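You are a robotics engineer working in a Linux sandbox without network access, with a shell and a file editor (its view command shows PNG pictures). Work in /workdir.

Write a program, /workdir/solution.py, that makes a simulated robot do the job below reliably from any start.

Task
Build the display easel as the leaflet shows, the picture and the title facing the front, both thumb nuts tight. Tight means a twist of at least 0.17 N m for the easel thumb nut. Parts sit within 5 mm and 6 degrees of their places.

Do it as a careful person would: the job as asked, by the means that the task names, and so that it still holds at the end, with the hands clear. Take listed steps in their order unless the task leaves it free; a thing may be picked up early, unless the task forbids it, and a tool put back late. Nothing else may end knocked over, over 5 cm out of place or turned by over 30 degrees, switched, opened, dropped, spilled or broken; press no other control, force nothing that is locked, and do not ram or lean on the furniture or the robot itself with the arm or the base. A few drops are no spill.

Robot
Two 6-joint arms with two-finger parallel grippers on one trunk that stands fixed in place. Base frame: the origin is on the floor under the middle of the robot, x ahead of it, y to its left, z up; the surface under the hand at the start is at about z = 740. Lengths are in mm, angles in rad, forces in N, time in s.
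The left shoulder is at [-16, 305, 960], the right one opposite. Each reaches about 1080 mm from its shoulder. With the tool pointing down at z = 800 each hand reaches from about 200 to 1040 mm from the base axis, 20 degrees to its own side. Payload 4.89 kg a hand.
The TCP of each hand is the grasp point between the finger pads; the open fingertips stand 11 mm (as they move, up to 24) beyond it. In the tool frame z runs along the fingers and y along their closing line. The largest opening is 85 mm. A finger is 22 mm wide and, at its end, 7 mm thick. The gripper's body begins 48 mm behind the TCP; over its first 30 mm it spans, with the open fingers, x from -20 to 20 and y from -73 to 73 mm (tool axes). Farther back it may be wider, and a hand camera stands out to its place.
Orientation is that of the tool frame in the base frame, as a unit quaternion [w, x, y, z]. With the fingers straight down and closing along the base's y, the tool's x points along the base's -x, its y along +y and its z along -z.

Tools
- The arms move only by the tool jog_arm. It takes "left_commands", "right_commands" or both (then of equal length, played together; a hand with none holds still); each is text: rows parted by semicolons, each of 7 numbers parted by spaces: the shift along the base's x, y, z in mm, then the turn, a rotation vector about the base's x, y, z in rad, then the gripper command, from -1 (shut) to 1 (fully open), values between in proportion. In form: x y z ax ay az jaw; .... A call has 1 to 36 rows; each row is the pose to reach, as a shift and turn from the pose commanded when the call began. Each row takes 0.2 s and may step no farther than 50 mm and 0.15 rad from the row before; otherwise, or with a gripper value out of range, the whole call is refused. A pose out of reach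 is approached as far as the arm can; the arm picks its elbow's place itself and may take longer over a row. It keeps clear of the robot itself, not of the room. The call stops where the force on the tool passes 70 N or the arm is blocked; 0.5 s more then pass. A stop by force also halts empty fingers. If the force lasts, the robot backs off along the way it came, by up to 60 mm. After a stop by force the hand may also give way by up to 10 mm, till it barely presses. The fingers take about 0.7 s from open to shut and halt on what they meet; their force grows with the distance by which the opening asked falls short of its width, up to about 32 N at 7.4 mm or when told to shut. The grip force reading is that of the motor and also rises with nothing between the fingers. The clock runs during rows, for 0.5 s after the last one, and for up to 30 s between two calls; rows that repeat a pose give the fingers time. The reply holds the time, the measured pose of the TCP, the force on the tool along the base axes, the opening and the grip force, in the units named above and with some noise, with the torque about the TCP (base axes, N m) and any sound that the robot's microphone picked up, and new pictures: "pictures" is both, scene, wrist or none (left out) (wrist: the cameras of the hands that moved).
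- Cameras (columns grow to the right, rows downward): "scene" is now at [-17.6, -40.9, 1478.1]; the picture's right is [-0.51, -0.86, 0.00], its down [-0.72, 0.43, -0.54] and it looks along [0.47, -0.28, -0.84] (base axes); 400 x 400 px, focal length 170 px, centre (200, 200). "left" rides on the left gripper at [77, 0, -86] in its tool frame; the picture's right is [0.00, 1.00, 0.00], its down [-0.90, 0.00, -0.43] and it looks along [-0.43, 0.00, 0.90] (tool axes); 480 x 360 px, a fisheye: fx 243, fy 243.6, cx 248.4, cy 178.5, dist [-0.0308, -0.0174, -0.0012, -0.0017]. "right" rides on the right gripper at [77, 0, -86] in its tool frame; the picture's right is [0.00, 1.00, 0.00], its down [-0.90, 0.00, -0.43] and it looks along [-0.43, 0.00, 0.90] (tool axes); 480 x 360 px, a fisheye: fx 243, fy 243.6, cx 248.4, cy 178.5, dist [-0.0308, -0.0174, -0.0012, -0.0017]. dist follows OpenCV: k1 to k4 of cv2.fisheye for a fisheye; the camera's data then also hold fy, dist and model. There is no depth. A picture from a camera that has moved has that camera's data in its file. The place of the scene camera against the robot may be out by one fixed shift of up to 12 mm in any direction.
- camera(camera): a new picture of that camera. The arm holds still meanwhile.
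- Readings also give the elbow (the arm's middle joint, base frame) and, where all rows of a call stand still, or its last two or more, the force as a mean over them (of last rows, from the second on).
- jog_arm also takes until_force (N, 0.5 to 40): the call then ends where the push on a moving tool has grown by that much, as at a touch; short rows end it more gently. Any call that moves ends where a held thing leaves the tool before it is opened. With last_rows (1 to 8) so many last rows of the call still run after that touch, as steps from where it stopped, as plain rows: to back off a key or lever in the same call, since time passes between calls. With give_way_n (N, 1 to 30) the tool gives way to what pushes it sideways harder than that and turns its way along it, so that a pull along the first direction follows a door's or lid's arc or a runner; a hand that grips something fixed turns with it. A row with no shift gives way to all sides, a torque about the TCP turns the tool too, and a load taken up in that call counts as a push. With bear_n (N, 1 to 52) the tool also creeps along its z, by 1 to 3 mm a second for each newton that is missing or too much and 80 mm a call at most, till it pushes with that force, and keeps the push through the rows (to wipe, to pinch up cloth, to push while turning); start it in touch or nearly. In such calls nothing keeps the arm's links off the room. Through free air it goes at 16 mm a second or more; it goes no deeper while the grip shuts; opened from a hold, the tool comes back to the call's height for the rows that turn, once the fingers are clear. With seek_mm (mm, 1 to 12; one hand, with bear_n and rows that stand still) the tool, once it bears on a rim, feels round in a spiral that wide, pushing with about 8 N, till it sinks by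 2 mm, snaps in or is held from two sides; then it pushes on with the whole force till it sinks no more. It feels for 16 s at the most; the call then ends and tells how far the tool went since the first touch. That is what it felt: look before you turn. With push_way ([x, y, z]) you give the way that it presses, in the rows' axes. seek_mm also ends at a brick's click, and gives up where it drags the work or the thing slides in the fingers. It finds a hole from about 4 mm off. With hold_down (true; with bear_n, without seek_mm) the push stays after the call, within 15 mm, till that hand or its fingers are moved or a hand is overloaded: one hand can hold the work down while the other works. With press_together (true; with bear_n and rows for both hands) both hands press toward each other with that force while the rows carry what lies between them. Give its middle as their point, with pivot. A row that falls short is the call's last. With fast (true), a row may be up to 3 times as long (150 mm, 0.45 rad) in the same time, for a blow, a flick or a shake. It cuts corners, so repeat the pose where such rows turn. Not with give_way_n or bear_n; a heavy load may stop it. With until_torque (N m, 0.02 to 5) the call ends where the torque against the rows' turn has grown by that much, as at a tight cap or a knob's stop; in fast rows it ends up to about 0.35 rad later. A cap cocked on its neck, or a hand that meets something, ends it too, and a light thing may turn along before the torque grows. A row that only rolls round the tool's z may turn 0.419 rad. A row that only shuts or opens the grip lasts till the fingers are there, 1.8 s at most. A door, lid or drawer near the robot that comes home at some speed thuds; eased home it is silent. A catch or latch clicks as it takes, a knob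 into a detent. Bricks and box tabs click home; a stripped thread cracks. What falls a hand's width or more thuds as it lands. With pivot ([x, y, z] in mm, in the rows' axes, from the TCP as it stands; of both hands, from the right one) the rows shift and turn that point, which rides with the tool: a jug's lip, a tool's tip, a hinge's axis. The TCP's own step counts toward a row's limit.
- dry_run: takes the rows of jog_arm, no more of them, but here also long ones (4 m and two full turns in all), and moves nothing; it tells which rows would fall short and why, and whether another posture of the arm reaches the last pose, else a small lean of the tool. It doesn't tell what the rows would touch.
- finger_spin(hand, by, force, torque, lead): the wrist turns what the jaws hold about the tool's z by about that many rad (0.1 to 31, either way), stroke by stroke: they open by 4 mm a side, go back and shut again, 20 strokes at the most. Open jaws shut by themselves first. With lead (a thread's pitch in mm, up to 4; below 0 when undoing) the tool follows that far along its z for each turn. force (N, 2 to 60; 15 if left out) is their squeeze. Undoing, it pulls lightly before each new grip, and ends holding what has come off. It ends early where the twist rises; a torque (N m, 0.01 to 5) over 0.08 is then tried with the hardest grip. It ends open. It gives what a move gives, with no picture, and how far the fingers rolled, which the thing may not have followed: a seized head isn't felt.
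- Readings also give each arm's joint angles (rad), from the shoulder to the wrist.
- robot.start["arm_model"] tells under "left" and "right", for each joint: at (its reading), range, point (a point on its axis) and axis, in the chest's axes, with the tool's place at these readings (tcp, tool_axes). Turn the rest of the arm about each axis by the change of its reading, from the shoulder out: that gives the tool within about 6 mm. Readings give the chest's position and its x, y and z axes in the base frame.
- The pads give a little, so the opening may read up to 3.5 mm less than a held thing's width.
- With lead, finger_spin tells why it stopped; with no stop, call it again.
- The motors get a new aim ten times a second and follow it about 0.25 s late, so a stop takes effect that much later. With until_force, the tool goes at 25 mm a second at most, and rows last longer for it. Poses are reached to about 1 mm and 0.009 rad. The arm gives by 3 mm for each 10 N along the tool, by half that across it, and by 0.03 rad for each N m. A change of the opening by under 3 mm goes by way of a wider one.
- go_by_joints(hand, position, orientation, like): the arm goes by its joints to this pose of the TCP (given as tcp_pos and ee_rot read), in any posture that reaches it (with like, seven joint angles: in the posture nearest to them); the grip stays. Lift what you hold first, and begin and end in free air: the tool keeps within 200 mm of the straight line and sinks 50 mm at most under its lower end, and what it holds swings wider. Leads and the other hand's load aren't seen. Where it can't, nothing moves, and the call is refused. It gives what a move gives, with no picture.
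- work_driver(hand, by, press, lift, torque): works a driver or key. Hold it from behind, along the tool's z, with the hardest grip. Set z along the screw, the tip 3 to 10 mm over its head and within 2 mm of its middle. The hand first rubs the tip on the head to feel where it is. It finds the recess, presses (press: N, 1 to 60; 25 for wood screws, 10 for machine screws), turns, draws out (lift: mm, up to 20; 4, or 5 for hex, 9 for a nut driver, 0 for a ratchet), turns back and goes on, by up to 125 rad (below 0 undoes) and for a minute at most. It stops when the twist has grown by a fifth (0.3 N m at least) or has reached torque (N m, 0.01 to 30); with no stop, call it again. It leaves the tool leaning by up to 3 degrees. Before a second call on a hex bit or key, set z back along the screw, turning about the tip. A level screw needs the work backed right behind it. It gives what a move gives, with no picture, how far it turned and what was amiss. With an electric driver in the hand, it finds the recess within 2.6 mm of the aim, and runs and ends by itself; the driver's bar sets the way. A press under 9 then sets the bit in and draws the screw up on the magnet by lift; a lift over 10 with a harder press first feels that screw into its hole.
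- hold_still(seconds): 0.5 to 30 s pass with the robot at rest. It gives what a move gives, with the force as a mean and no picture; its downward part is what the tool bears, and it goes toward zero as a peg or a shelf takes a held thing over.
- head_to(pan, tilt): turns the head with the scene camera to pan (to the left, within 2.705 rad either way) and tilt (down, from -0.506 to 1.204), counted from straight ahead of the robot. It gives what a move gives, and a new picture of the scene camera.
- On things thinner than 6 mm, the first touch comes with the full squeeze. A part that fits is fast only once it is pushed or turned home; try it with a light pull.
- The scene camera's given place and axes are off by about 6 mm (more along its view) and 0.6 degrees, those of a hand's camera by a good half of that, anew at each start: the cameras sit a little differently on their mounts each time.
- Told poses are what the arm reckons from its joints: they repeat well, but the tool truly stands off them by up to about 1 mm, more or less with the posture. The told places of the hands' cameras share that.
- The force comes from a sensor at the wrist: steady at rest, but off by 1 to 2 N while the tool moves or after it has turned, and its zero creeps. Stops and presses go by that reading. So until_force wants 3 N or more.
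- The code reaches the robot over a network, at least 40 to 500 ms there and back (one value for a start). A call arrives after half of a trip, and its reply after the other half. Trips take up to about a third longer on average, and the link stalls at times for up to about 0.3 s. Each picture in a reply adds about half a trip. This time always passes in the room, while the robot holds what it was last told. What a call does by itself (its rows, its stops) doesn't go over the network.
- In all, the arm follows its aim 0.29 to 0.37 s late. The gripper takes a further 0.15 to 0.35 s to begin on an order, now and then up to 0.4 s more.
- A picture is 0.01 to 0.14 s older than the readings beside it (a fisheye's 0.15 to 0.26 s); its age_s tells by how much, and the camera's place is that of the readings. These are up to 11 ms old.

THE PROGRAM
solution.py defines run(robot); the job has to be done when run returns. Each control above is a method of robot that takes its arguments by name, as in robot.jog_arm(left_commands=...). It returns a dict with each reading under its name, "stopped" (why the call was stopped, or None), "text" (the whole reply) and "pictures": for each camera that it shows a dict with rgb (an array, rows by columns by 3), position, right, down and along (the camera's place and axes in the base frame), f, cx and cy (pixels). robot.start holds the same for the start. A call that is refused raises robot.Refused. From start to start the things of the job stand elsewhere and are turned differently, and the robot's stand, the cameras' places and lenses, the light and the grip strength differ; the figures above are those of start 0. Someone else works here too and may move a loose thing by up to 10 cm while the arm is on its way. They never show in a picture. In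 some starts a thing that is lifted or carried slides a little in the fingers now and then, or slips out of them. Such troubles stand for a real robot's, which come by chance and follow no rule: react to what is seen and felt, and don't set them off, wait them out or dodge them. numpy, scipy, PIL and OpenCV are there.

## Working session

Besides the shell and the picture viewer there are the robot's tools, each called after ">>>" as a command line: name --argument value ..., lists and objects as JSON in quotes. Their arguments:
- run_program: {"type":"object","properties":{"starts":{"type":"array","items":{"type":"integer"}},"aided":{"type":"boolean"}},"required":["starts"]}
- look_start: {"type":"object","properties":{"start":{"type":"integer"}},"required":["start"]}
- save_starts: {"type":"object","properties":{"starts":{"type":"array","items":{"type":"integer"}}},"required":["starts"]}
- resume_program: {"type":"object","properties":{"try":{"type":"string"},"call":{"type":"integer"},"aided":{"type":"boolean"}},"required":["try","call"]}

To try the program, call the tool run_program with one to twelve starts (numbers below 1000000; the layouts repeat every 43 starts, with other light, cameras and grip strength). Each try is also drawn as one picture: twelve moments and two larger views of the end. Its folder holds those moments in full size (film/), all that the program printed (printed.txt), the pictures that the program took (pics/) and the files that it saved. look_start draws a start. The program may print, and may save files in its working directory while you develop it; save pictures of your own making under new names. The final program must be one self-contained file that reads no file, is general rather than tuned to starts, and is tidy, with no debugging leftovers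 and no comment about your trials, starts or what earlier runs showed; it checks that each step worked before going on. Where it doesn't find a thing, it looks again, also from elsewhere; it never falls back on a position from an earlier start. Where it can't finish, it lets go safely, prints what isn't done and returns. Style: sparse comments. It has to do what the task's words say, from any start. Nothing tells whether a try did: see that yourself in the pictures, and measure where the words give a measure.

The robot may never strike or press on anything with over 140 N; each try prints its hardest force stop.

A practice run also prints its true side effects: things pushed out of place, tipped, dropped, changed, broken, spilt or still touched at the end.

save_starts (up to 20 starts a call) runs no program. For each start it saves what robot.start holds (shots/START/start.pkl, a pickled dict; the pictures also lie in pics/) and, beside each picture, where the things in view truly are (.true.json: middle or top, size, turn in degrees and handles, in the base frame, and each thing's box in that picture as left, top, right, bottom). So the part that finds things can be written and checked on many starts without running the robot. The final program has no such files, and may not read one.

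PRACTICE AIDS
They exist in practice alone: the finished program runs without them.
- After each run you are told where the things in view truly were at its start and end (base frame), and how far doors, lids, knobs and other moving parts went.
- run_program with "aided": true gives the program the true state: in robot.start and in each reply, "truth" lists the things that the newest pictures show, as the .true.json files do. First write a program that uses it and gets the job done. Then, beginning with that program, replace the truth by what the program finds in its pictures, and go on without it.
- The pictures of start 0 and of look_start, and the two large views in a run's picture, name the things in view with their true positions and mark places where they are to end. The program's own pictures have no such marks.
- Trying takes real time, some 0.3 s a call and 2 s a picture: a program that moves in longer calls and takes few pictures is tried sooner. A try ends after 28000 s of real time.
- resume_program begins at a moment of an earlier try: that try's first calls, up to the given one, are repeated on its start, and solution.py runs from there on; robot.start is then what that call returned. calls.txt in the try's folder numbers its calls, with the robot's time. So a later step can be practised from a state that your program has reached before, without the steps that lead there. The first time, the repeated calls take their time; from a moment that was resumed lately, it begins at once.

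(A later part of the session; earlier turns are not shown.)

```bash
cd /workdir; ls; wc -l src/*; cat dev/build.sh; cat tmp/cfg.py; cat dev/x3.py; cat dev/hook.py
```

```text
dev
pics
runs
shots
solution.py
src
start0
tmp
   101 src/a_geometry.py
   120 src/b_shapes.py
   282 src/c_vision.py
   294 src/d_motion.py
   312 src/e_find.py
   160 src/f_cell.py
   247 src/g_plan.py
   180 src/h_hand.py
   334 src/i_build.py
    59 src/y_run.py
  2089 total
#!/bin/bash
# usage: build.sh final | build.sh [extra dev files...]
cd /workdir
python3 - "$@" <<'P'
import glob,sys
final=sys.argv[1:]==['final']
parts=[open(f).read().strip('\n') for f in sorted(glob.glob('src/[a-z]_*.py'))+([] if final else sys.argv[1:])]
text='\n\n\n'.join(parts)+'\n'
if final: text=''.join(l for l in text.splitlines(True) if not l.rstrip().endswith('#D'))
open('solution.py','w').write(text)
P
python3 -m py_compile solution.py && wc -l solution.py; rm -rf __pycache__
RESUME=None;LAST=13
_run=run;_clear=stand_clear
def stand_clear(cell):
    keep(cell,14,'end');_clear(cell)
def run(robot):
  try:
    if not RESUME: return _run(robot)
    cell=Cell(robot);first=RESUME[1];restore(cell,pickle.load(open(RESUME[0]+'/log.pkl','rb'))[2][first])
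    for k,(name,job) in list(enumerate(jobs_for(cell)[2:]))[first:LAST+1]:
        keep(cell,k,name);persist(cell,name,job)
    stand_clear(cell)
  except Stuck as e: log('GIVE UP',e)
  finally: pickle.dump((robot.start,LOG,STATES,HELD),open('log.pkl','wb'))
import pickle
np.set_printoptions(suppress=True,precision=1,linewidth=160)
NAMES={'weighted easel plinth':PLINTH,'easel post':POST,'tusk peg':PEG,'thick washer':WASHER,'wide picture ledge':LEDGE,'display picture':PICTURE,'clamp bar':CLAMP,'head rail':RAIL,'sloped title block':TITLE,'easel thumb nut':NUT,'grooved picture block':STAND}
def truth_bodies(T):
    B=[]
    for t in T:
        s=NAMES.get(t['name'])
        if s is None: continue
        R=turned(Z*t['yaw']*DEG)
        if s is POST and t['tilt']>45: R=R@turned(-X*np.pi/2)
        B.append(Body(s,pose(t['centre'])@R@pose(-s.middle)))
    return B
LOG=[];STATES={};LF=open('log.txt','w')
def log(*a): print(*a,file=LF,flush=True)
_call=Cell.call
def call(self,name,**kw):
    r=_call(self,name,**kw);LOG.append((name,kw,r));return r
Cell.call=call
def err(cell,b):
    c=[t for t in cell.reading.get('truth') or [] if NAMES.get(t['name']) is b.shape]
    if not c: return ''
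    t=min(c,key=lambda t:norm(t['centre']-b.middle))
    return f"true{b.T[:3,:3].T@(t['centre']-b.middle)} y{wrap(t['yaw']-heading(b.T)/DEG,180):.0f} t{t['tilt']}"
def note(arm,tag):
    r=arm.cell.reading;log(' '+tag,'#%d'%len(LOG),arm.name[0],arm.tool[:3,3],'w',arm.opening,'F',arm.force,'M',r[arm.name+'_moment'],*[l.replace("the force on the tool changed by as much as was asked; the commanded pose now lies on the row's line, as far along as the tool got",'touch') for l in r['text'].split('\n') if not l.startswith(('left_','right_','left j','right j','chest','head','time'))])
HELD=[]
def keep(cell,k,name=''):
    log('==',k,name,'call',len(LOG),'t',cell.reading['time_s'])
    STATES[k]=dict(call=len(LOG),site=cell.site,table=cell.table.T,leaflet=cell.leaflet.T,loose=[(b.shape.name,b.T) for b in cell.loose],built=[(b.shape.name,b.T) for b in cell.built],arms=[(a.aim,a.jaw,a.camera.mount,a.camera.gain) for a in cell.arms])
def restore(cell,s):
    by={x.name:x for x in NAMES.values()}
    cell.furnish(Body(TABLE,s['table']),Body(LEAFLET,s['leaflet']))
    cell.loose=[Body(by[n],T) for n,T in s['loose']];cell.built=[Body(by[n],T) for n,T in s['built']];cell.plinth=cell.built[0];cell.site=s['site']
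    for a,v in zip(cell.arms,s['arms']): a.aim,a.jaw,a.camera.mount,a.camera.gain=v
    LOG.extend([('old',{},{})]*s['call'])
def stock(cell):
    B=truth_bodies(cell.reading.get('truth') or []);K=cell.loose+cell.built
    ok=lambda f,b: f.shape is b.shape and norm(f.middle-b.middle)<6 and (f.shape in(WASHER,NUT,STAND) or min(apart(f.T@S,b.T)[1] for S in f.shape.likenesses)<.15)
    return len(K),'MISS',[b.shape.name for b in B if not any(ok(f,b) for f in K)],'FALSE',[(f.shape.name,f.middle) for f in K if B and not any(ok(f,b) for b in B)]
```

```bash
cd /workdir; cat src/i_build.py src/y_run.py
```

```text
# ---------------------------------------------------------------- building

TIGHT = 0.2
# Where to try a part that does not go in at once: rings round the aim, and the aim again after each.
DABS = [(0.0, 0.0)] + [(r * np.sin(a * DEG), r * np.cos(a * DEG)) for radius, first in ((1.3, 0), (2.3, 30))
                       for r, a in zip([radius] * 6 + [0], np.add(first, (0, 180, 60, 240, 120, 300, 0)))]
# Parts that stand only this much too high when they miss their seats.
LAST_DROP = {PICTURE: GROOVE_DEPTH, CLAMP: CLAMP_GROOVE_DEPTH, TITLE: RECESS_DEPTH, NUT: 3.8}
# The built part that a part has to meet, and the offset of that one which is mere play.
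GUIDES = {PEG: (POST, 0.0), PICTURE: (LEDGE, 0.0), CLAMP: (PICTURE, 0.4), WASHER: (RAIL, 1.0), NUT: (WASHER, 0.3)}


def see_seat(cell, step, arm, views):
    """Where the held part has to end, as the views show it."""
    cell.see_easel(views, arm.load)
    seat = cell.plinth.T @ step.seat
    if step.shape in GUIDES:
        shape, play = GUIDES[step.shape]
        guide = min((b for b in cell.built if b.shape is shape), key=lambda b: norm(b.middle - seat[:3, 3]))
        slack = [1, 0.2, 0, 0, 0, 0] if shape is POST else [1.5, 1.5, 0.1, 0, 0, 0 if shape is WASHER else 0.015]
        spans = {0: (1, 1)} if shape is POST else {0: (5, 1), 1: (5, 1)}
        seen = refit(guide, views, spans, slack, cell.built + [arm.load], doubt=0.15)
        offset = put(seen.T @ inv(guide.T), seat[:3, 3])[:2] - seat[:2, 3]
        log(' guide', offset @ seat[:2, :2], '%.2f %.0f' % (seen.match, seen.seen), err(cell, seen))  #D
        if seen.match > 0.5 and seen.seen > 15:
            seat[:2, 3] += unit(offset) * max(0.0, norm(offset) - play)
    return seat


def approach(cell, step, arm):
    """Brings the held part before its seat, looking from two places on the way; returns the seat."""
    def hand(gap, aside):
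        return seat @ pose(aside - (step.travel + gap) * step.way) @ inv(arm.load.T)

    seat, views = cell.plinth.T @ step.seat, []
    overhead = -arm.load.T[0, :3] * [1, 1, 0]
    looks = {WASHER: (60 * overhead, 24 * overhead), NUT: (60 * overhead, 24 * overhead), LEDGE: (-60 * Y, 0 * Y),
             PICTURE: (-50 * Y, 0 * Y), CLAMP: (-50 * Y, 0 * Y), RAIL: (-40 * Y, 0 * Y)}
    for gap, wish in zip((28, 14), looks.get(step.shape, (0 * Y, 0 * Y))):
        aside = next((a for a in (wish, wish / 2, -wish / 2)
                      if arm.clearance(lines(hand(28, a), hand(gap, a), hand(gap, 0)), arm.opening, load=arm.load) > 6), 0)
        if views and apart(arm.tool, hand(gap, aside))[1] < 0.1:
            arm.follow([hand(28, aside), hand(gap, aside)], 14, pictures="wrist")
        else:
            arm.go(hand(gap, aside), pictures="wrist")
        views.append(arm.view())
        see_load(arm, views[-1])
        seat = see_seat(cell, step, arm, views)
        if not usable(cell, step, arm):
            raise Trouble(f"the {step.name} has slid too far in the fingers")
    return seat


def feel_in(step, arm, seat):
    """Feels the held part into its seat, or a nut onto the start of its thread; tells whether it went in."""
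    def hand(gap, dab=(0, 0)):
        return seat @ pose(dab @ np.array([X, np.cross(X, step.way)]) - gap * step.way) @ inv(load.T)

    def short(held):
        return (shape.corners - put(inv(seat) @ arm.tool @ held, shape.corners)) @ step.way

    shape, load, stops = step.shape, arm.load, []
    gap, end, drop = step.travel + 4, THREAD * (shape is NUT), LAST_DROP.get(shape, 0)
    beyond, leeway = (1.3, 3) if shape is PEG else (5, 1.9 if drop else 8)
    for dab in DABS[:3] if shape is PEG else DABS:
        arm.follow([hand(gap, dab)], 8)
        arm.settle(hand(gap, dab))
        miss = seat[:3, :3].T @ (arm.tool[:3, 3] - hand(gap, dab)[:3, 3])  #D
        way = short(load.taken if drop else load.T).mean() - end + beyond
        arm.reach(way * seat[:3, :3] @ step.way, 5, 1.0, pictures="wrist")
        first = short(load.taken).mean() - end  #D
        if drop and shape is not NUT and 1 < short(load.taken).mean() < 15:
            rubs = 2.2 * np.sin(np.r_[0, np.linspace(0, 2 * np.pi, 21), 0, 0])[:, None] * seat[:3, 0]
            arm.jog(pose(rubs) @ arm.aim, bear_n=max(1.0, arm.unladen[2] + 5), push_way=[0, 0, -1], pictures="wrist")
        if shape not in (WASHER, NUT):
            see_load(arm, arm.view())
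        stop = short(load.taken if drop else load.T).mean() - end
        log(' dab', np.array(dab), 'miss', miss[:2], 'stop %.1f %.1f' % (first, stop), (inv(seat) @ arm.tool @ arm.load.T)[:3, 3], bool(arm.cell.reading['stopped']), err(arm.cell, Body(step.shape, seat)))  #D
        # A part that has slid down in the fingers stops early, but still lower than it did on the rim.
        if -4 < stop < leeway or (stop < 10 and any(0.7 * drop < s - stop < 1.4 * drop for s in stops)):
            return True
        stops.append(stop)
        proud = short(load.T).max()
        gap = proud + 5 if step.travel > 40 else max(step.travel, proud) + 4
        arm.follow([hand(proud, dab), hand(gap, dab)], 8)
        if stop < 0:
            break
    arm.follow([hand(gap), hand(step.travel + 28)], 10)
    return False


def usable(cell, step, arm):
    """Whether the part can be put in as it now sits in the fingers."""
    load = arm.load
    if load.shape is not step.shape or load.grip not in step.shape.grips:
        return False
    shift, turn = apart(inv(load.T), load.grip.T)
    if shift < 2 and turn < 0.02:
        return True
    hand = hand_balls(load.width + 16)
    rooms = []
    for grip in (load.grip.T, inv(load.T)):
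        poses = lines(*(cell.plinth.T @ pose(-gap * step.way) @ step.seat @ grip for gap in (step.travel + 28, 0)))
        rooms.append(gap_to(cell.built, put(poses, hand[:, :3]), hand[:, 3]))
    log(' usable? %.1f %.1f' % (shift, turn / DEG), np.array(rooms))  #D
    return (shift < 12 and turn < 0.3 and rooms[1] > min(rooms[0] - 2, 2)
            and stroke_room(arm, step, cell.plinth.T, inv(load.T), load.width) > 1)


def try_twist(arm):
    """Grips the nut, turns it on till it resists, and returns the twist that it bore."""
    def moment():
        return np.mean([arm.jog([arm.aim])[arm.name + "_moment"][2] for _ in range(3)])

    arm.set_opening(0)
    arm.jog(arm.aim @ turned(np.arange(1, 37)[:, None] * 0.015 * Z), until_torque=TIGHT + 0.04)
    loaded = moment()
    arm.set_opening(38)
    return loaded - moment()


def start_thread(arm):
    arm.jog(arm.aim @ turned(np.linspace(0, 1.2, 11)[:, None] * Z), bear_n=max(1.0, arm.unladen[2] + 6))


def reach_round(cell, step, T):
    """Sets the nearest hand, open, round the step's part, which is in the easel at T; returns its arm and grip."""
    arm, grip, _ = min(seatings(cell, step, cell.plinth.T), default=(None,) * 3,
                       key=lambda s: np.dot(apart(s[0].tool, T @ s[1].T), (0.1, 1)) + s[2])
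    if arm is None:
        raise Trouble(f"no arm reaches the {step.name}")
    cell.see_easel([arm.look_from(raised(T @ grip.T, 40), grip.width + 20)])
    arm.follow([raised(T @ grip.T, 22)], 12)
    if arm.reach(-22 * Z, 6) > 2.5:
        arm.follow([raised(T @ grip.T, 40)], 12)
        raise Trouble(f"the fingers met something on the way to the {step.name}")
    return arm, grip


def tighten(cell, step):
    """Runs the nut down with the post held upright, and proves that it is tight."""
    def spin(by, **options):
        reply = cell.call("finger_spin", hand=arm.name, by=by, force=20, lead=PITCH * np.sign(by), **options)
        note(arm, 'spun')  #D
        step.rolled += np.sign(by) * abs(reply["fingers rolled"])
        arm.aim = arm.tool
        arm.set_opening(38)
        arm.follow([home @ grip.T], 33)
        if "nothing" in (reply["stopped"] or ""):
            step.placed, step.rolled = False, 0.0
            raise Slip(cell.built.pop().shape, home[:3, 3])
        return reply["stopped"]

    home = raised(cell.plinth.T @ step.seat, 2)
    arm, grip = reach_round(cell, step, raised(home, 3 * (step.rolled < 8)))
    try:
        if cell.troubles:
            arm.set_opening(0)
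            start_thread(arm)
        for _ in range(6):
            resists = spin(12, torque=TIGHT + 0.02)
            if resists and step.rolled < 8:
                spin(-step.rolled - 2)
                raise Trouble(f"the {step.name} binds at the start of its thread")
            for _ in range(3 if resists and step.rolled > 4 * THREAD / PITCH else 0):
                twist = try_twist(arm)
                log(' twist %.3f' % twist)  #D
                if twist > TIGHT:
                    print(f"{step.name}: bears a twist of {twist:.2f} N m")
                    return True
        raise Trouble(f"the {step.name} does not get tight")
    finally:
        let_go(arm, 44, step.way_out)


def square_up(cell, step):
    """The posts have play: brings the head rail over its place; tells whether it is there."""
    if cell.site is None:
        cell.find_easel()
    views = [cell.look_at(put(cell.plinth.T @ step.seat, x * X), (220, 280, 340), (25, 35, 15), cell.plinth.T)
             for x in (50, -50)]
    cell.see_easel(views)
    seat = cell.plinth.T @ step.seat
    rail = refit(Body(RAIL, seat), views, {0: (7, 1), 1: (7, 1), 5: (3 * DEG, DEG)}, [2, 2, 0.3, 0, 0, 0.03],
                 [b for b in cell.built if b.shape is not RAIL], doubt=0.02)
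    off = norm(put(rail.T, [SPAN * X, -SPAN * X]) - put(seat, [SPAN * X, -SPAN * X])).max()
    log(' square %.1f' % off, (inv(seat) @ rail.T)[:3, 3], '%.1f %.2f' % (heading(inv(seat) @ rail.T) / DEG, rail.match), err(cell, Body(RAIL, seat)))  #D
    if rail.match > 0.5 and off < min(2.2 + 0.6 * cell.troubles, 4.5):
        return True
    arm, grip = reach_round(cell, step, rail.T)
    arm.set_opening(0)
    arm.follow([seat @ grip.T], 1)
    let_go(arm, 44, step.way_out)
    raise Trouble(f"it stood {off:.1f} mm off its place")


def inspect(cell, step, views):
    """The step's part as the views show it at its seat, or None; and whether it is home."""
    shape, axis = step.shape, int(abs(step.way).argmax())
    seat = cell.plinth.T @ step.seat @ pose(THREAD * (shape is NUT) * Z)
    swing = min(0.03, 4 / shape.length)
    slack = [1.5, 1.5, 1.5, swing, swing, 0 if shape in (WASHER, NUT) else swing]
    spans = {0: (4.5, 1.5), 1: (4.5, 1.5), 4: (swing, swing), axis: (12, 1.5)}
    seen = refit(Body(shape, seat), views, spans, slack, cell.built, pose(shape.middle), 0.12)
    out = put(inv(seat) @ seen.T, shape.corners) - shape.corners
    log(' seen #%d' % len(LOG), out.mean(0), rotvec(inv(seat) @ seen.T) / DEG, 'max %.1f %.2f %.0f' % (max(-out @ step.way), seen.match, seen.seen), err(cell, Body(shape, seat)))  #D
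    if seen.match < 0.45 or min(out @ step.way) > 4 or (HUES[shape] is BRASS and not has_hue(seen, views[-1])):
        return None, False
    return seen, max(-out @ step.way) < 2.8 and norm(out.mean(0)) < 7 and apart(seen.T, seat)[1] < 5 * DEG


def check(cell, step, arm, load):
    """Checks the part that was let go. One that sits wrongly is taken out again."""
    seat, views = cell.plinth.T @ step.seat, [arm.view()]
    for sides in ((0,), (-0.6, 0.6)):
        for side in sides:
            with contextlib.suppress(Trouble):
                views.append(cell.look_at(put(seat, step.shape.middle), (200, 260, 320), (50, 40, 30, 15),
                                          seat @ turned(side * Z)))
        try:
            cell.see_easel(views)
        except Trouble:
            cell.find_easel()
        part, home = inspect(cell, step, views)
        if home:
            return
    if part is None:
        raise Slip(step.shape, seat[:3, 3])
    grip, way_out = load.grip, seat[:3, :3] @ step.way_out
    arm.go(pose(way_out) @ part.T @ grip.T, grip.width + 16)
    grasp(cell, part, Hold(arm, grip, grip.T, grip.width + 16, 0), way_out)
    arm.load.source = load.source
    arm.follow([pose(seat[:3, :3] @ step.way * -(step.travel + 28)) @ arm.aim], 8)
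    raise Trouble(f"the {step.name} did not sit right")


def put_in(cell, step, arm):
    load = arm.load
    load.tries += 1
    seat = approach(cell, step, arm)
    try:
        if not feel_in(step, arm, seat):
            cell.site = None
            load.tries += apart(load.T, load.taken)[0] > 2
            raise Trouble(f"the {step.name} does not go home")
        if step.shape is NUT:
            upright = cell.plinth.T @ step.seat @ inv(load.T)
            arm.follow([pose((upright[:3, 3] - arm.aim[:3, 3]) * [1, 1, 0]) @ arm.aim], 3)
            start_thread(arm)
    except Slip as slip:
        print(f"{step.name}: {slip}")
        log('SLIP at seat')  #D
    let_go(arm, load.grip.width + 16, seat[:3, :3] @ step.way_out, pictures="wrist")
    check(cell, step, arm, load)
    cell.built.append(Body(step.shape, cell.plinth.T @ step.seat))
    step.placed, cell.troubles = True, 0


def fetch(cell, step):
    """Takes up a part for the step, or does what has to be done before that is possible."""
    parts = [b for b in cell.loose if b.shape is step.shape]
    if not parts:
        cell.survey()
        if not any(b.shape is step.shape for b in cell.loose):
            cell.fallen.add(step.shape)
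            raise Trouble(f"the {step.shape.name} is not to be seen")
        return
    seats = list(seatings(cell, step, cell.plinth.T))
    if not seats:
        raise Trouble(f"no arm reaches the place of the {step.name}")
    options = [(hold, part) for part in parts for hold in direct_holds(part, part.T, seats)
               if not next_tops(part.shape, part.T)]
    if options:
        hold, part = min(options, key=lambda o: o[0].cost)
        return pick(cell, part, hold)
    for part in parts:
        if not next_tops(part.shape, part.T):
            if rearrange(cell, part, lambda T: any(direct_holds(part, T, seats, 9))):
                return
        elif turn_over(cell, part):
            return
    cell.survey()
    raise Trouble(f"there is no way to take hold of the {step.shape.name}")


def advance(cell, step):
    """Does the next thing that the step needs; tells whether the step is done."""
    if cell.site is None:
        cell.find_easel()
    if step.placed:
        return step.shape is not NUT or tighten(cell, step)
    arm = next((a for a in cell.arms if a.load), None)
    if arm is None:
        fetch(cell, step)
    elif arm.load.tries > 1 or not usable(cell, step, arm):
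        put_back(cell, arm)
    else:
        put_in(cell, step, arm)
    return False


def place_plinth(cell, steps):
    """Works toward a plinth that faces the robot, with every step within reach; tells whether it does."""
    def suits(T, skew):
        return T[:3, 1] @ cell.table.T[:3, 1] > np.cos(skew * DEG) and all(
            any(grip.cost < SPARE for _, grip, _ in seatings(cell, step, T)) for step in steps)

    for arm in (a for a in cell.arms if a.load):
        put_back(cell, arm)
    if not cell.built:
        cell.survey()
        return False
    confirm(cell, cell.plinth, cell.look_at(cell.plinth.middle - 60 * cell.table.T[:3, 1], (210, 260, 320)))
    if suits(cell.plinth.T, 28):
        cell.site = cell.plinth.T
        return True
    rearrange(cell, cell.plinth, lambda T: all(suits(T @ pose(shift), 22) for shift in (3 * (X + Y), -3 * (X + Y))))
    return False


def bring_forward(cell, steps):
    """Brings out a small part that the easel would shut in behind it; tells whether there was none."""
    def shut_in(T):
        x, y, _ = put(inv(cell.plinth.T), T[:3, 3])
        return y > 0 and abs(x) < PLINTH.high[0] + 15

    for arm in (a for a in cell.arms if a.load):
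        put_back(cell, arm)
    for part in (b for b in cell.loose if b.shape.length < 70 and shut_in(b.T)):
        seats = list(seatings(cell, next(s for s in steps if s.shape is part.shape), cell.plinth.T))
        if rearrange(cell, part, lambda T: not shut_in(T) and (next_tops(part.shape, T) or any(direct_holds(part, T, seats, 9)))):
            return False
    return True

# ---------------------------------------------------------------- the job

def persist(cell, name, attempt):
    """Repeats the attempt till it reports success, looking round again after what goes wrong."""
    last, cell.troubles = None, 0
    for _ in range(60):
        try:
            trouble, last = last, None
            if isinstance(trouble, Slip):
                cell.fallen.add(trouble.shape)
                cell.site = None
                cell.survey(trouble.point)
            elif trouble and cell.troubles % 3 == 0:
                cell.survey()
            if attempt():
                return
        except Trouble as trouble:
            print(f"{name}: {trouble}")
            log('TROUBLE', trouble, '#%d' % len(LOG))  #D
            last, cell.troubles = trouble, cell.troubles + 1
            if cell.troubles > 11:
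                break
    raise Stuck(f"the {name} could not be put in its place")


def stand_clear(cell):
    for arm in cell.arms * 3:
        with contextlib.suppress(Trouble):
            if arm.load:
                put_back(cell, arm)
    for arm in cell.arms * 2:
        with contextlib.suppress(Trouble):
            if cell.table and apart(arm.tool, arm.rest)[0] > 20:
                arm.park()


def jobs_for(cell):
    steps = leaflet_steps()
    rail = next(step for step in steps if step.shape is RAIL)
    jobs = [(step.name, partial(advance, cell, step)) for step in steps]
    jobs.insert(-1, ("top of the frame", partial(square_up, cell, rail)))
    return [("plinth", partial(place_plinth, cell, steps)), ("small parts", partial(bring_forward, cell, steps))] + jobs


def run(robot):
    cell = Cell(robot)
    jobs = jobs_for(cell)
    try:
        cell.get_bearings()
        while jobs:
            keep(cell, 14 - len(jobs), jobs[0][0])  #D
            persist(cell, *jobs[0])
            jobs.pop(0)
        print("The easel is built.")
    except (Stuck, Trouble) as reason:
        print(f"Stopped: {reason}. Not done: {', '.join(name for name, _ in jobs)}.")
        log('GIVE UP', reason)  #D
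    stand_clear(cell)
```

```bash
cd /workdir; cat src/h_hand.py src/f_cell.py
```

```text
# ---------------------------------------------------------------- handling

class Load(Body):
    """A part in the fingers: taken is how it sat there at first, and source is where it came from."""

    def __init__(self, shape, T, arm, grip):
        super().__init__(shape, T, held=True)
        self.width, self.taken, self.source, self.grip, self.tries = arm.opening, T, arm.tool @ T, grip, 0
        self.look = as_seen(self, arm.view(), arm.cell.built[1:])


def confirm(cell, part, view):
    """Trims the pose of a loose part from close by; it may have been moved since it was last seen."""
    shape, others = part.shape, [b for b in cell.loose + cell.built if b is not part]
    trials = [refit(t, [view], {0: (9, 1.5), 1: (9, 1.5)}, level_slack(part), others, level_pivot(t), 0.02)
              for t in ([part, end_for_end(part)] if shape in LOPSIDED else [part])]
    seen = max(trials, key=lambda t: evidence(t, [view], others) + 5 * (t is trials[0]))
    log('confirm #%d' % len(LOG), shape.name, seen.middle - part.middle, '%.2f %.0f q' % (seen.match, seen.seen), *['%.2f/%.0f' % (t.quality, evidence(t, [view], others)) for t in trials], err(cell, seen))  #D
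    if seen.match > 0.5 and has_hue(seen, view):
        part.T = seen.T
        if seen is trials[0]:
            return
    elif shape is PLINTH or shape in cell.fallen:
        cell.survey(part.middle)
    else:
        cell.loose.remove(part)
        known = [cell.leaflet] + [b for b in others if b.shape is not STAND or shape is not PICTURE]
        for moved in find(shape, 1, [view], cell.table, known, cell.plinth):
            cell.add(moved)
    raise Trouble(f"the {shape.name} is not as it was")


def see_load(arm, view):
    """Follows the held part, which may have slid down in the fingers or swung between them."""
    load, others = arm.load, arm.cell.built[1:]
    pivot = inv(load.T) @ frame(15 * Z, X, Z - view.tool[2, :3] * [1, 0, 1])
    swing = min(0.06, 2.5 / norm(load.shape.high - load.shape.middle))
    same = fit(Body(load.look, load.T, True), [view], [0.2, 0.2, 0.5, 0.002, 0.15 * swing, 0.002], others,
               pivot=pivot, reaches=(3, 2, 2))
    trials = [same] + [search(Body(load.look, load.T, True), [view], {0: (far, 1.5), 2: (12, 1), 4: (turn, swing)},
                              [0.5, 0.2, 2, 0.002, 0.15 * swing, 0.002], others, pivot=pivot)
                       for far, turn, least in ((0, 0, 25), (3, 0.25, 25 + load.shape.length / 5))
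                       if same.quality < 0.8 and same.seen > least]
    moves = [apart(t.T @ pivot, same.T @ pivot) for t in trials]
    merits = [t.quality + 0.08 * (t is same) - 0.008 * shift - 0.6 * turn for t, (shift, turn) in zip(trials, moves)]
    best = trials[np.argmax(merits)]
    HELD.append((len(LOG), arm.name, load.shape.name, load.T, load.first))  #D
    D = inv(load.T @ pivot) @ best.T @ pivot  #D
    if best.match > 0.5:
        load.T = best.T
    load.match = best.match  #D
    if best is not same or norm(D[:3, 3]) > .6 or norm(rotvec(D)) > .012 or best.match <= .5: log(' inhand #%d' % len(LOG), 'SLID' * (best is not same), D[:3, 3], '%.1f s%.0f q' % (rotvec(D)[1] / DEG, same.seen), *['%.2f' % t.quality for t in trials], err(arm.cell, Body(load.shape, arm.tool @ load.T)))  #D


def grasp(cell, part, hold, way_out):
    """Goes the last of the way to the part and shuts the fingers on it."""
    arm, at = hold.arm, part.T @ hold.hand
    arm.settle(pose(way_out) @ at)
    try:
        if arm.reach(-way_out, 6) > 2.5:
            raise Trouble(f"the fingers met something on the way to the {part.shape.name}")
        if cell.reading["stopped"]:
            arm.follow([raised(arm.aim, 1 + tip_reach(hold.grip.width) - tip_reach(arm.opening))], 3)
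        arm.set_opening(0, pictures="wrist")
        note(arm, 'shut')  #D
        seen = refit(part, [arm.view()], {0: (part.shape.length / 2, 1.5)}, [2, 2, 0.3, 0, 0, 0.02],
                     cell.loose + cell.built, resting(part.shape, part.T)[0], 0.15)
        if not -3.6 < arm.opening - hold.grip.width < 2 or apart(seen.T, part.T)[0] > 6:
            log(' missed', seen.middle - part.middle, seen.quality)  #D
            raise Trouble(f"the fingers missed the {part.shape.name}")
    except Trouble:
        arm.set_opening(max(hold.opening, arm.opening + 8 * (arm.jaw == -1)))
        arm.follow([pose(way_out) @ at, raised(pose(way_out) @ at, 30)], 16)
        raise
    arm.load = Load(part.shape, pose((inv(arm.tool) @ at)[:3, 3] * [1, 0, 1]) @ inv(hold.held), arm, hold.grip)
    arm.load.first = len(LOG), arm.load.T  #D


def pick(cell, part, hold):
    arm = hold.arm
    confirm(cell, part, arm.look_from(raised(part.T @ hold.hand, HOVER), hold.opening))
    drop = min(resting(part.shape, part.T)[1][2], 24) + 5
    arm.follow([raised(part.T @ hold.hand, drop)], 16)
    grasp(cell, part, hold, drop * Z)
    (cell.built if part.shape is PLINTH else cell.loose).remove(part)
    arm.follow([raised(arm.aim, 35)], 12, pictures="wrist")
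    see_load(arm, arm.view())


def let_go(arm, opening, way_out, **options):
    arm.aim, arm.load = arm.tool, None
    arm.set_opening(opening)
    arm.follow([pose(way_out) @ arm.aim], 14, **options)


def set_down(cell, arm, T, play=12):
    part = Body(arm.load.shape, levelled(arm.load.shape, T))
    see_load(arm, arm.look_from(raised(T, 35) @ inv(arm.load.T)))
    arm.follow([raised(T, 22) @ inv(arm.load.T)], 12)
    left = arm.reach(-24.5 * Z, 5, 1.5)
    if left > 11 and arm.reach(-left * Z, 5, 1.5) > 11:
        arm.follow([raised(arm.aim, 25)], 12)
        raise Trouble(f"something lies where the {part.shape.name} was to be set down")
    note(arm, 'down')  #D
    if part.shape is PLINTH:
        cell.plinth, cell.built, cell.site = part, [part], None
    else:
        cell.add(part)
    let_go(arm, arm.opening + play, HOVER * Z)


def put_back(cell, arm):
    """Lays the held part on the table, as near as can be to where it came from."""
    for T in free_places(cell, arm.load, levelled(arm.load.shape, arm.load.source)):
        at = T @ inv(arm.load.T)
        if arm.clearance([at, raised(at, HOVER)], min(WIDE, arm.opening + 8), near=[cell.table]) > 2:
            return set_down(cell, arm, T, 8)
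    raise Trouble(f"there is no room to lay the {arm.load.shape.name} down")


def slide(cell, part, hold, T):
    arm = hold.arm
    confirm(cell, part, arm.look_from(raised(part.T @ hold.hand, HOVER), hold.opening))
    arm.follow([raised(part.T @ hold.hand, 8)], 16)
    arm.reach(-16 * Z, 5, 1.5)
    note(arm, 'touch')  #D
    end = T @ inv(part.T) @ arm.aim
    count = int(np.clip(apart(arm.aim, end)[0] / 6, 12, 34))
    arm.jog(blend(arm.aim, end, np.r_[0, np.linspace(0, 1, count)]), bear_n=max(1.0, arm.unladen[2] + 6),
            push_way=[0, 0, -1])
    note(arm, 'slid')  #D
    part.T = T
    arm.follow([raised(arm.aim, HOVER)], 16)


def turn_over(cell, part):
    """Turns a part that has tumbled a stage toward upright, or else brings it to where there is more room for that."""
    def choice(T, need):
        return len(list(turning_holds(cell, part, T, need)))

    plan = turned_place(cell, part)
    if plan is None:
        now = choice(part.T, 1.5)
        return rearrange(cell, part, lambda T: choice(T, 10) > now)
    hold, end = plan
    log('turn_over', part.shape.name, hold.arm.name, part.T[2, :3], end[2, :3], put(end, part.shape.middle) - part.middle)  #D
    pick(cell, part, hold)
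    set_down(cell, hold.arm, end, 16)
    return True


def rearrange(cell, part, suits):
    """Brings the part to a pose that suits, or else clears another part out of the way to one."""
    def distance(shape, T):
        return norm(needed[:, None, :3] - body_balls(Body(shape, T))[:, :3]).min()

    plan = better_place(cell, part, suits)
    if plan is None:
        everything = cell.loose
        others = [b for b in everything if b is not part and b.shape not in (PICTURE, STAND)]
        cell.loose = [b for b in everything if b not in others]
        wish = better_place(cell, part, suits)
        cell.loose = everything
        needed = np.vstack([body_balls(part), body_balls(Body(part.shape, wish[1] if wish else part.T))])
        for part in sorted(others, key=lambda b: distance(b.shape, b.T)):
            if distance(part.shape, part.T) < 100:
                plan = better_place(cell, part, lambda T: distance(part.shape, T) > 110)
                if plan:
                    break
    if plan is None:
        return False
    hold, T = plan
    log('rearrange', part.shape.name, hold.arm.name, 'carry' if hold.grip else 'slide', put(T, part.shape.middle) - part.middle, rotvec(T @ inv(part.T)) / DEG)  #D
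    if hold.grip:
        pick(cell, part, hold)
        set_down(cell, hold.arm, T, hold.opening - hold.grip.width)
    else:
        slide(cell, part, hold, T)
    return True

# ---------------------------------------------------------------- the workplace

ROOM = Shape("wall and bench", 1).box((388, -2000, -740), (900, 2000, 2000)).box((-900, 295, -740), (900, 1500, 215))
ROOM.box((-100, 340, 0), (900, 1500, 420))
TRUNK = Shape("robot's trunk", 1).box((-135, -570, 0), (162, 570, 800)).box((-150, -60, 0), (-40, 60, 1650))
TRUNK.box((-150, -100, 1400), (30, 100, 1650))


class Cell:
    """The robot, and what is known of the things round it."""

    def __init__(self, robot):
        self.robot, self.reading = robot, robot.start
        self.arms = [Arm(self, "right"), Arm(self, "left")]
        self.fixed, self.loose, self.built = [], [], []
        self.table = self.leaflet = self.plinth = self.site = None
        self.fallen, self.surveys, self.troubles = set(), 0, 0
        self.chance = np.random.default_rng(0)

    @property
    def obstacles(self):
        return self.fixed + self.loose + self.built

    @property
    def held(self):
        return [arm.load for arm in self.arms if arm.load]

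    def call(self, name, **arguments):
        try:
            self.reading = getattr(self.robot, name)(**arguments)
        except self.robot.Refused as refusal:
            raise Trouble(f"{name} was refused: {refusal}")
        return self.reading

    def under(self, part):
        """What the part rests on."""
        foot = put(part.T, part.shape.corners)[:, 2].min()
        below = np.array([[*part.middle[:2], foot - 2]])
        return [self.table] + [b for b in self.loose + self.built if b is not part and gap_to([b], below, 0) < 0]

    def furnish(self, table, leaflet):
        self.table, self.leaflet = table, leaflet
        self.fixed = [table, leaflet, Body(ROOM, table.T), Body(TRUNK, np.eye(4))]

    def get_bearings(self):
        views = [View(self.reading["pictures"]["scene"], Camera(np.eye(4)))] + [arm.view() for arm in self.arms]
        for view in views[1:]:
            calibrate(view.camera, [view])
        table = find_table(views)
        self.furnish(table, find_leaflet(table, views))
        self.loose = [Body(Shape("anything", 1).box((-390, -300, 0), (390, 300, 120)), table.T)]
        views = views[1:] + self.overview()
        for arm in self.arms:
            calibrate(arm.camera, [v for v in views if v.camera is arm.camera])
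        slack = [10, 10, 0, 0, 0, 0.05]
        search(table, views, {0: (24, 3), 1: (9, 3), 5: (DEG, DEG / 2)}, slack, [self.leaflet])
        self.furnish(table, fit(self.leaflet, views, slack, pivot=turned(-LEAFLET_LEAN * X)))
        self.take_stock(views)
        true_up(views, [b for b in self.loose + self.built if b.shape is not STAND], self.loose + self.built)
        self.take_stock(views)

    def look_at(self, point, distances, leans=(0, 15, 30), front=None):
        """A picture of the point, as nearly from the first distance and lean as an arm can take it."""
        options = []
        front = heading(self.table.T if front is None else front) / DEG - 90
        for arm, far, lean, side in itertools.product(self.arms, distances, leans, (0, 30, -30, 60, -60, 90, -90)):
            T = pose(point) @ hand_turn(front + side, lean) @ pose(-MOUNT[:3, 3] - far * Z)
            cost = apart(arm.tool, T)[0] / 5 + abs(side) + 4 * abs(lean - leans[0]) + abs(far - distances[0])
            options.append((cost + 150 * bool(arm.load), arm, T, arm.opening if arm.load else WIDE))
        for _, arm, T, opening in sorted(options, key=lambda o: o[0]):
            if arm.clearance(T, opening, load=arm.load) > 15 and arm.route(arm.tool, T, opening, arm.load) is not None:
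                return arm.look_from(T, None if arm.load else WIDE)
        raise Trouble("no arm can look there")

    def overview(self):
        spots = (220, -50), (220, -230), (-20, -230), (-20, -50), (-250, -50), (-250, -230)
        self.surveys += 1
        shift = (0, 0, 0) if self.surveys % 2 else (25, 70, -40)
        views = []
        for x, y in spots:
            with contextlib.suppress(Trouble):
                views.append(self.look_at(put(self.table.T, np.add((x, y, 0), shift)), (320, 380, 440)))
        return views

    def survey(self, *points):
        """Looks over the table anew, also at these points, and closely at parts that may have tumbled."""
        def look(point, *how):
            with contextlib.suppress(Trouble):
                views.append(self.look_at(point, *how))

        views = []
        for point in points:
            look([*point[:2], TABLE_HEIGHT], (320, 380, 440))
        views += self.overview()
        self.take_stock(views)
        if self.plinth and any(self.missing(shape) for shape in self.fallen):
            for x in (170, 0, -170):
                look(put(self.plinth.T, (x, 70, 0)), (360, 420, 480, 540))
            self.take_stock(views)
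        for part, side in itertools.product([b for b in self.loose if b.shape in self.fallen], (-0.8, 0.8)):
            near = 170 + part.shape.length / 3
            look(part.middle, (near, near + 50, near + 110, near + 200), (35, 25, 10), self.table.T @ turned(side * Z))
        if self.fallen:
            self.take_stock(views)

    def missing(self, shape):
        return KIT[shape] - sum(b.shape is shape for b in self.loose + self.built + self.held)

    def take_stock(self, views):
        """Finds every part that is neither built in nor held."""
        if len(self.built) < 2:
            self.built = find(PLINTH, 1, views, self.table, [self.leaflet]) or self.built
            self.plinth = self.built[0] if self.built else None
        self.loose = [b for b in self.loose if b.shape is STAND]
        for shape in KIT:
            known = [self.leaflet] + self.built + self.held
            known += [b for b in self.loose if b.shape is not STAND or shape is not PICTURE]
            if self.missing(shape):
                for part in find(shape, self.missing(shape), views, self.table, known, self.plinth, shape in self.fallen):
                    self.add(part)
                    if shape in self.fallen: log('fallen', shape.name, part.middle, part.T[2, :3], '%.2f' % part.quality, err(self, part))  #D
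        log('stock', stock(self))  #D

    def add(self, part):
        if part.shape is PICTURE and part.T[2, 2] > 0.9 and 3 < part.T[2, 3] - TABLE_HEIGHT < 10:
            self.loose = [b for b in self.loose if b.shape is not STAND] + [Body(STAND, levelled(PICTURE, part.T))]
        self.loose.append(part)

    def shift_easel(self, T):
        change = T @ inv(self.plinth.T)
        for body in self.built:
            body.T = change @ body.T

    def see_easel(self, views, load=None):
        """Moves all that is built to where the views show the plinth."""
        others = self.built[1:] + self.loose + ([load] if load else [])
        slack = [1.5, 1.5, 0.1, 0, 0, 0.005]
        seen = refit(Body(PLINTH, self.site), views, {0: (6, 2), 1: (6, 2)}, slack, others)
        if seen.match < 0.8 and seen.seen > 120:
            seen = refit(seen, views, {0: (30, 2), 1: (30, 2), 5: (4 * DEG, DEG)}, slack, others, doubt=0.12)
        log(' plinth', (inv(self.site) @ seen.T)[:3, 3], '%.2f %.2f %.0f' % (heading(inv(self.site) @ seen.T) / DEG, seen.match, seen.seen), err(self, seen))  #D
        if seen.seen > 40 and (seen.match < 0.4 or apart(seen.T, self.site)[0] > 4.5):
            self.site = None
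            raise Trouble("the plinth is not where it was")
        if seen.seen > 40:
            self.shift_easel(seen.T)

    def find_easel(self):
        """Measures where the plinth stands from two sides."""
        views = [self.look_at(put(self.plinth.T, (x, 0, 30)), (300, 360, 420), (30, 15, 40, 0)) for x in (70, -70)]
        others = self.built[1:] + self.loose
        seen = refit(self.plinth, views, {0: (34, 2), 1: (34, 2), 5: (8 * DEG, DEG)}, [3, 3, 0, 0, 0, 0.03], others)
        if seen.match < 0.5:
            seen = next(iter(find(PLINTH, 1, views, self.table, [self.leaflet])), None)
            if seen is None:
                raise Trouble("the plinth is not to be seen")
        log('site %.2f %.0f' % (seen.match, seen.seen), err(self, seen))  #D
        self.shift_easel(seen.T)
        self.site = seen.T
```

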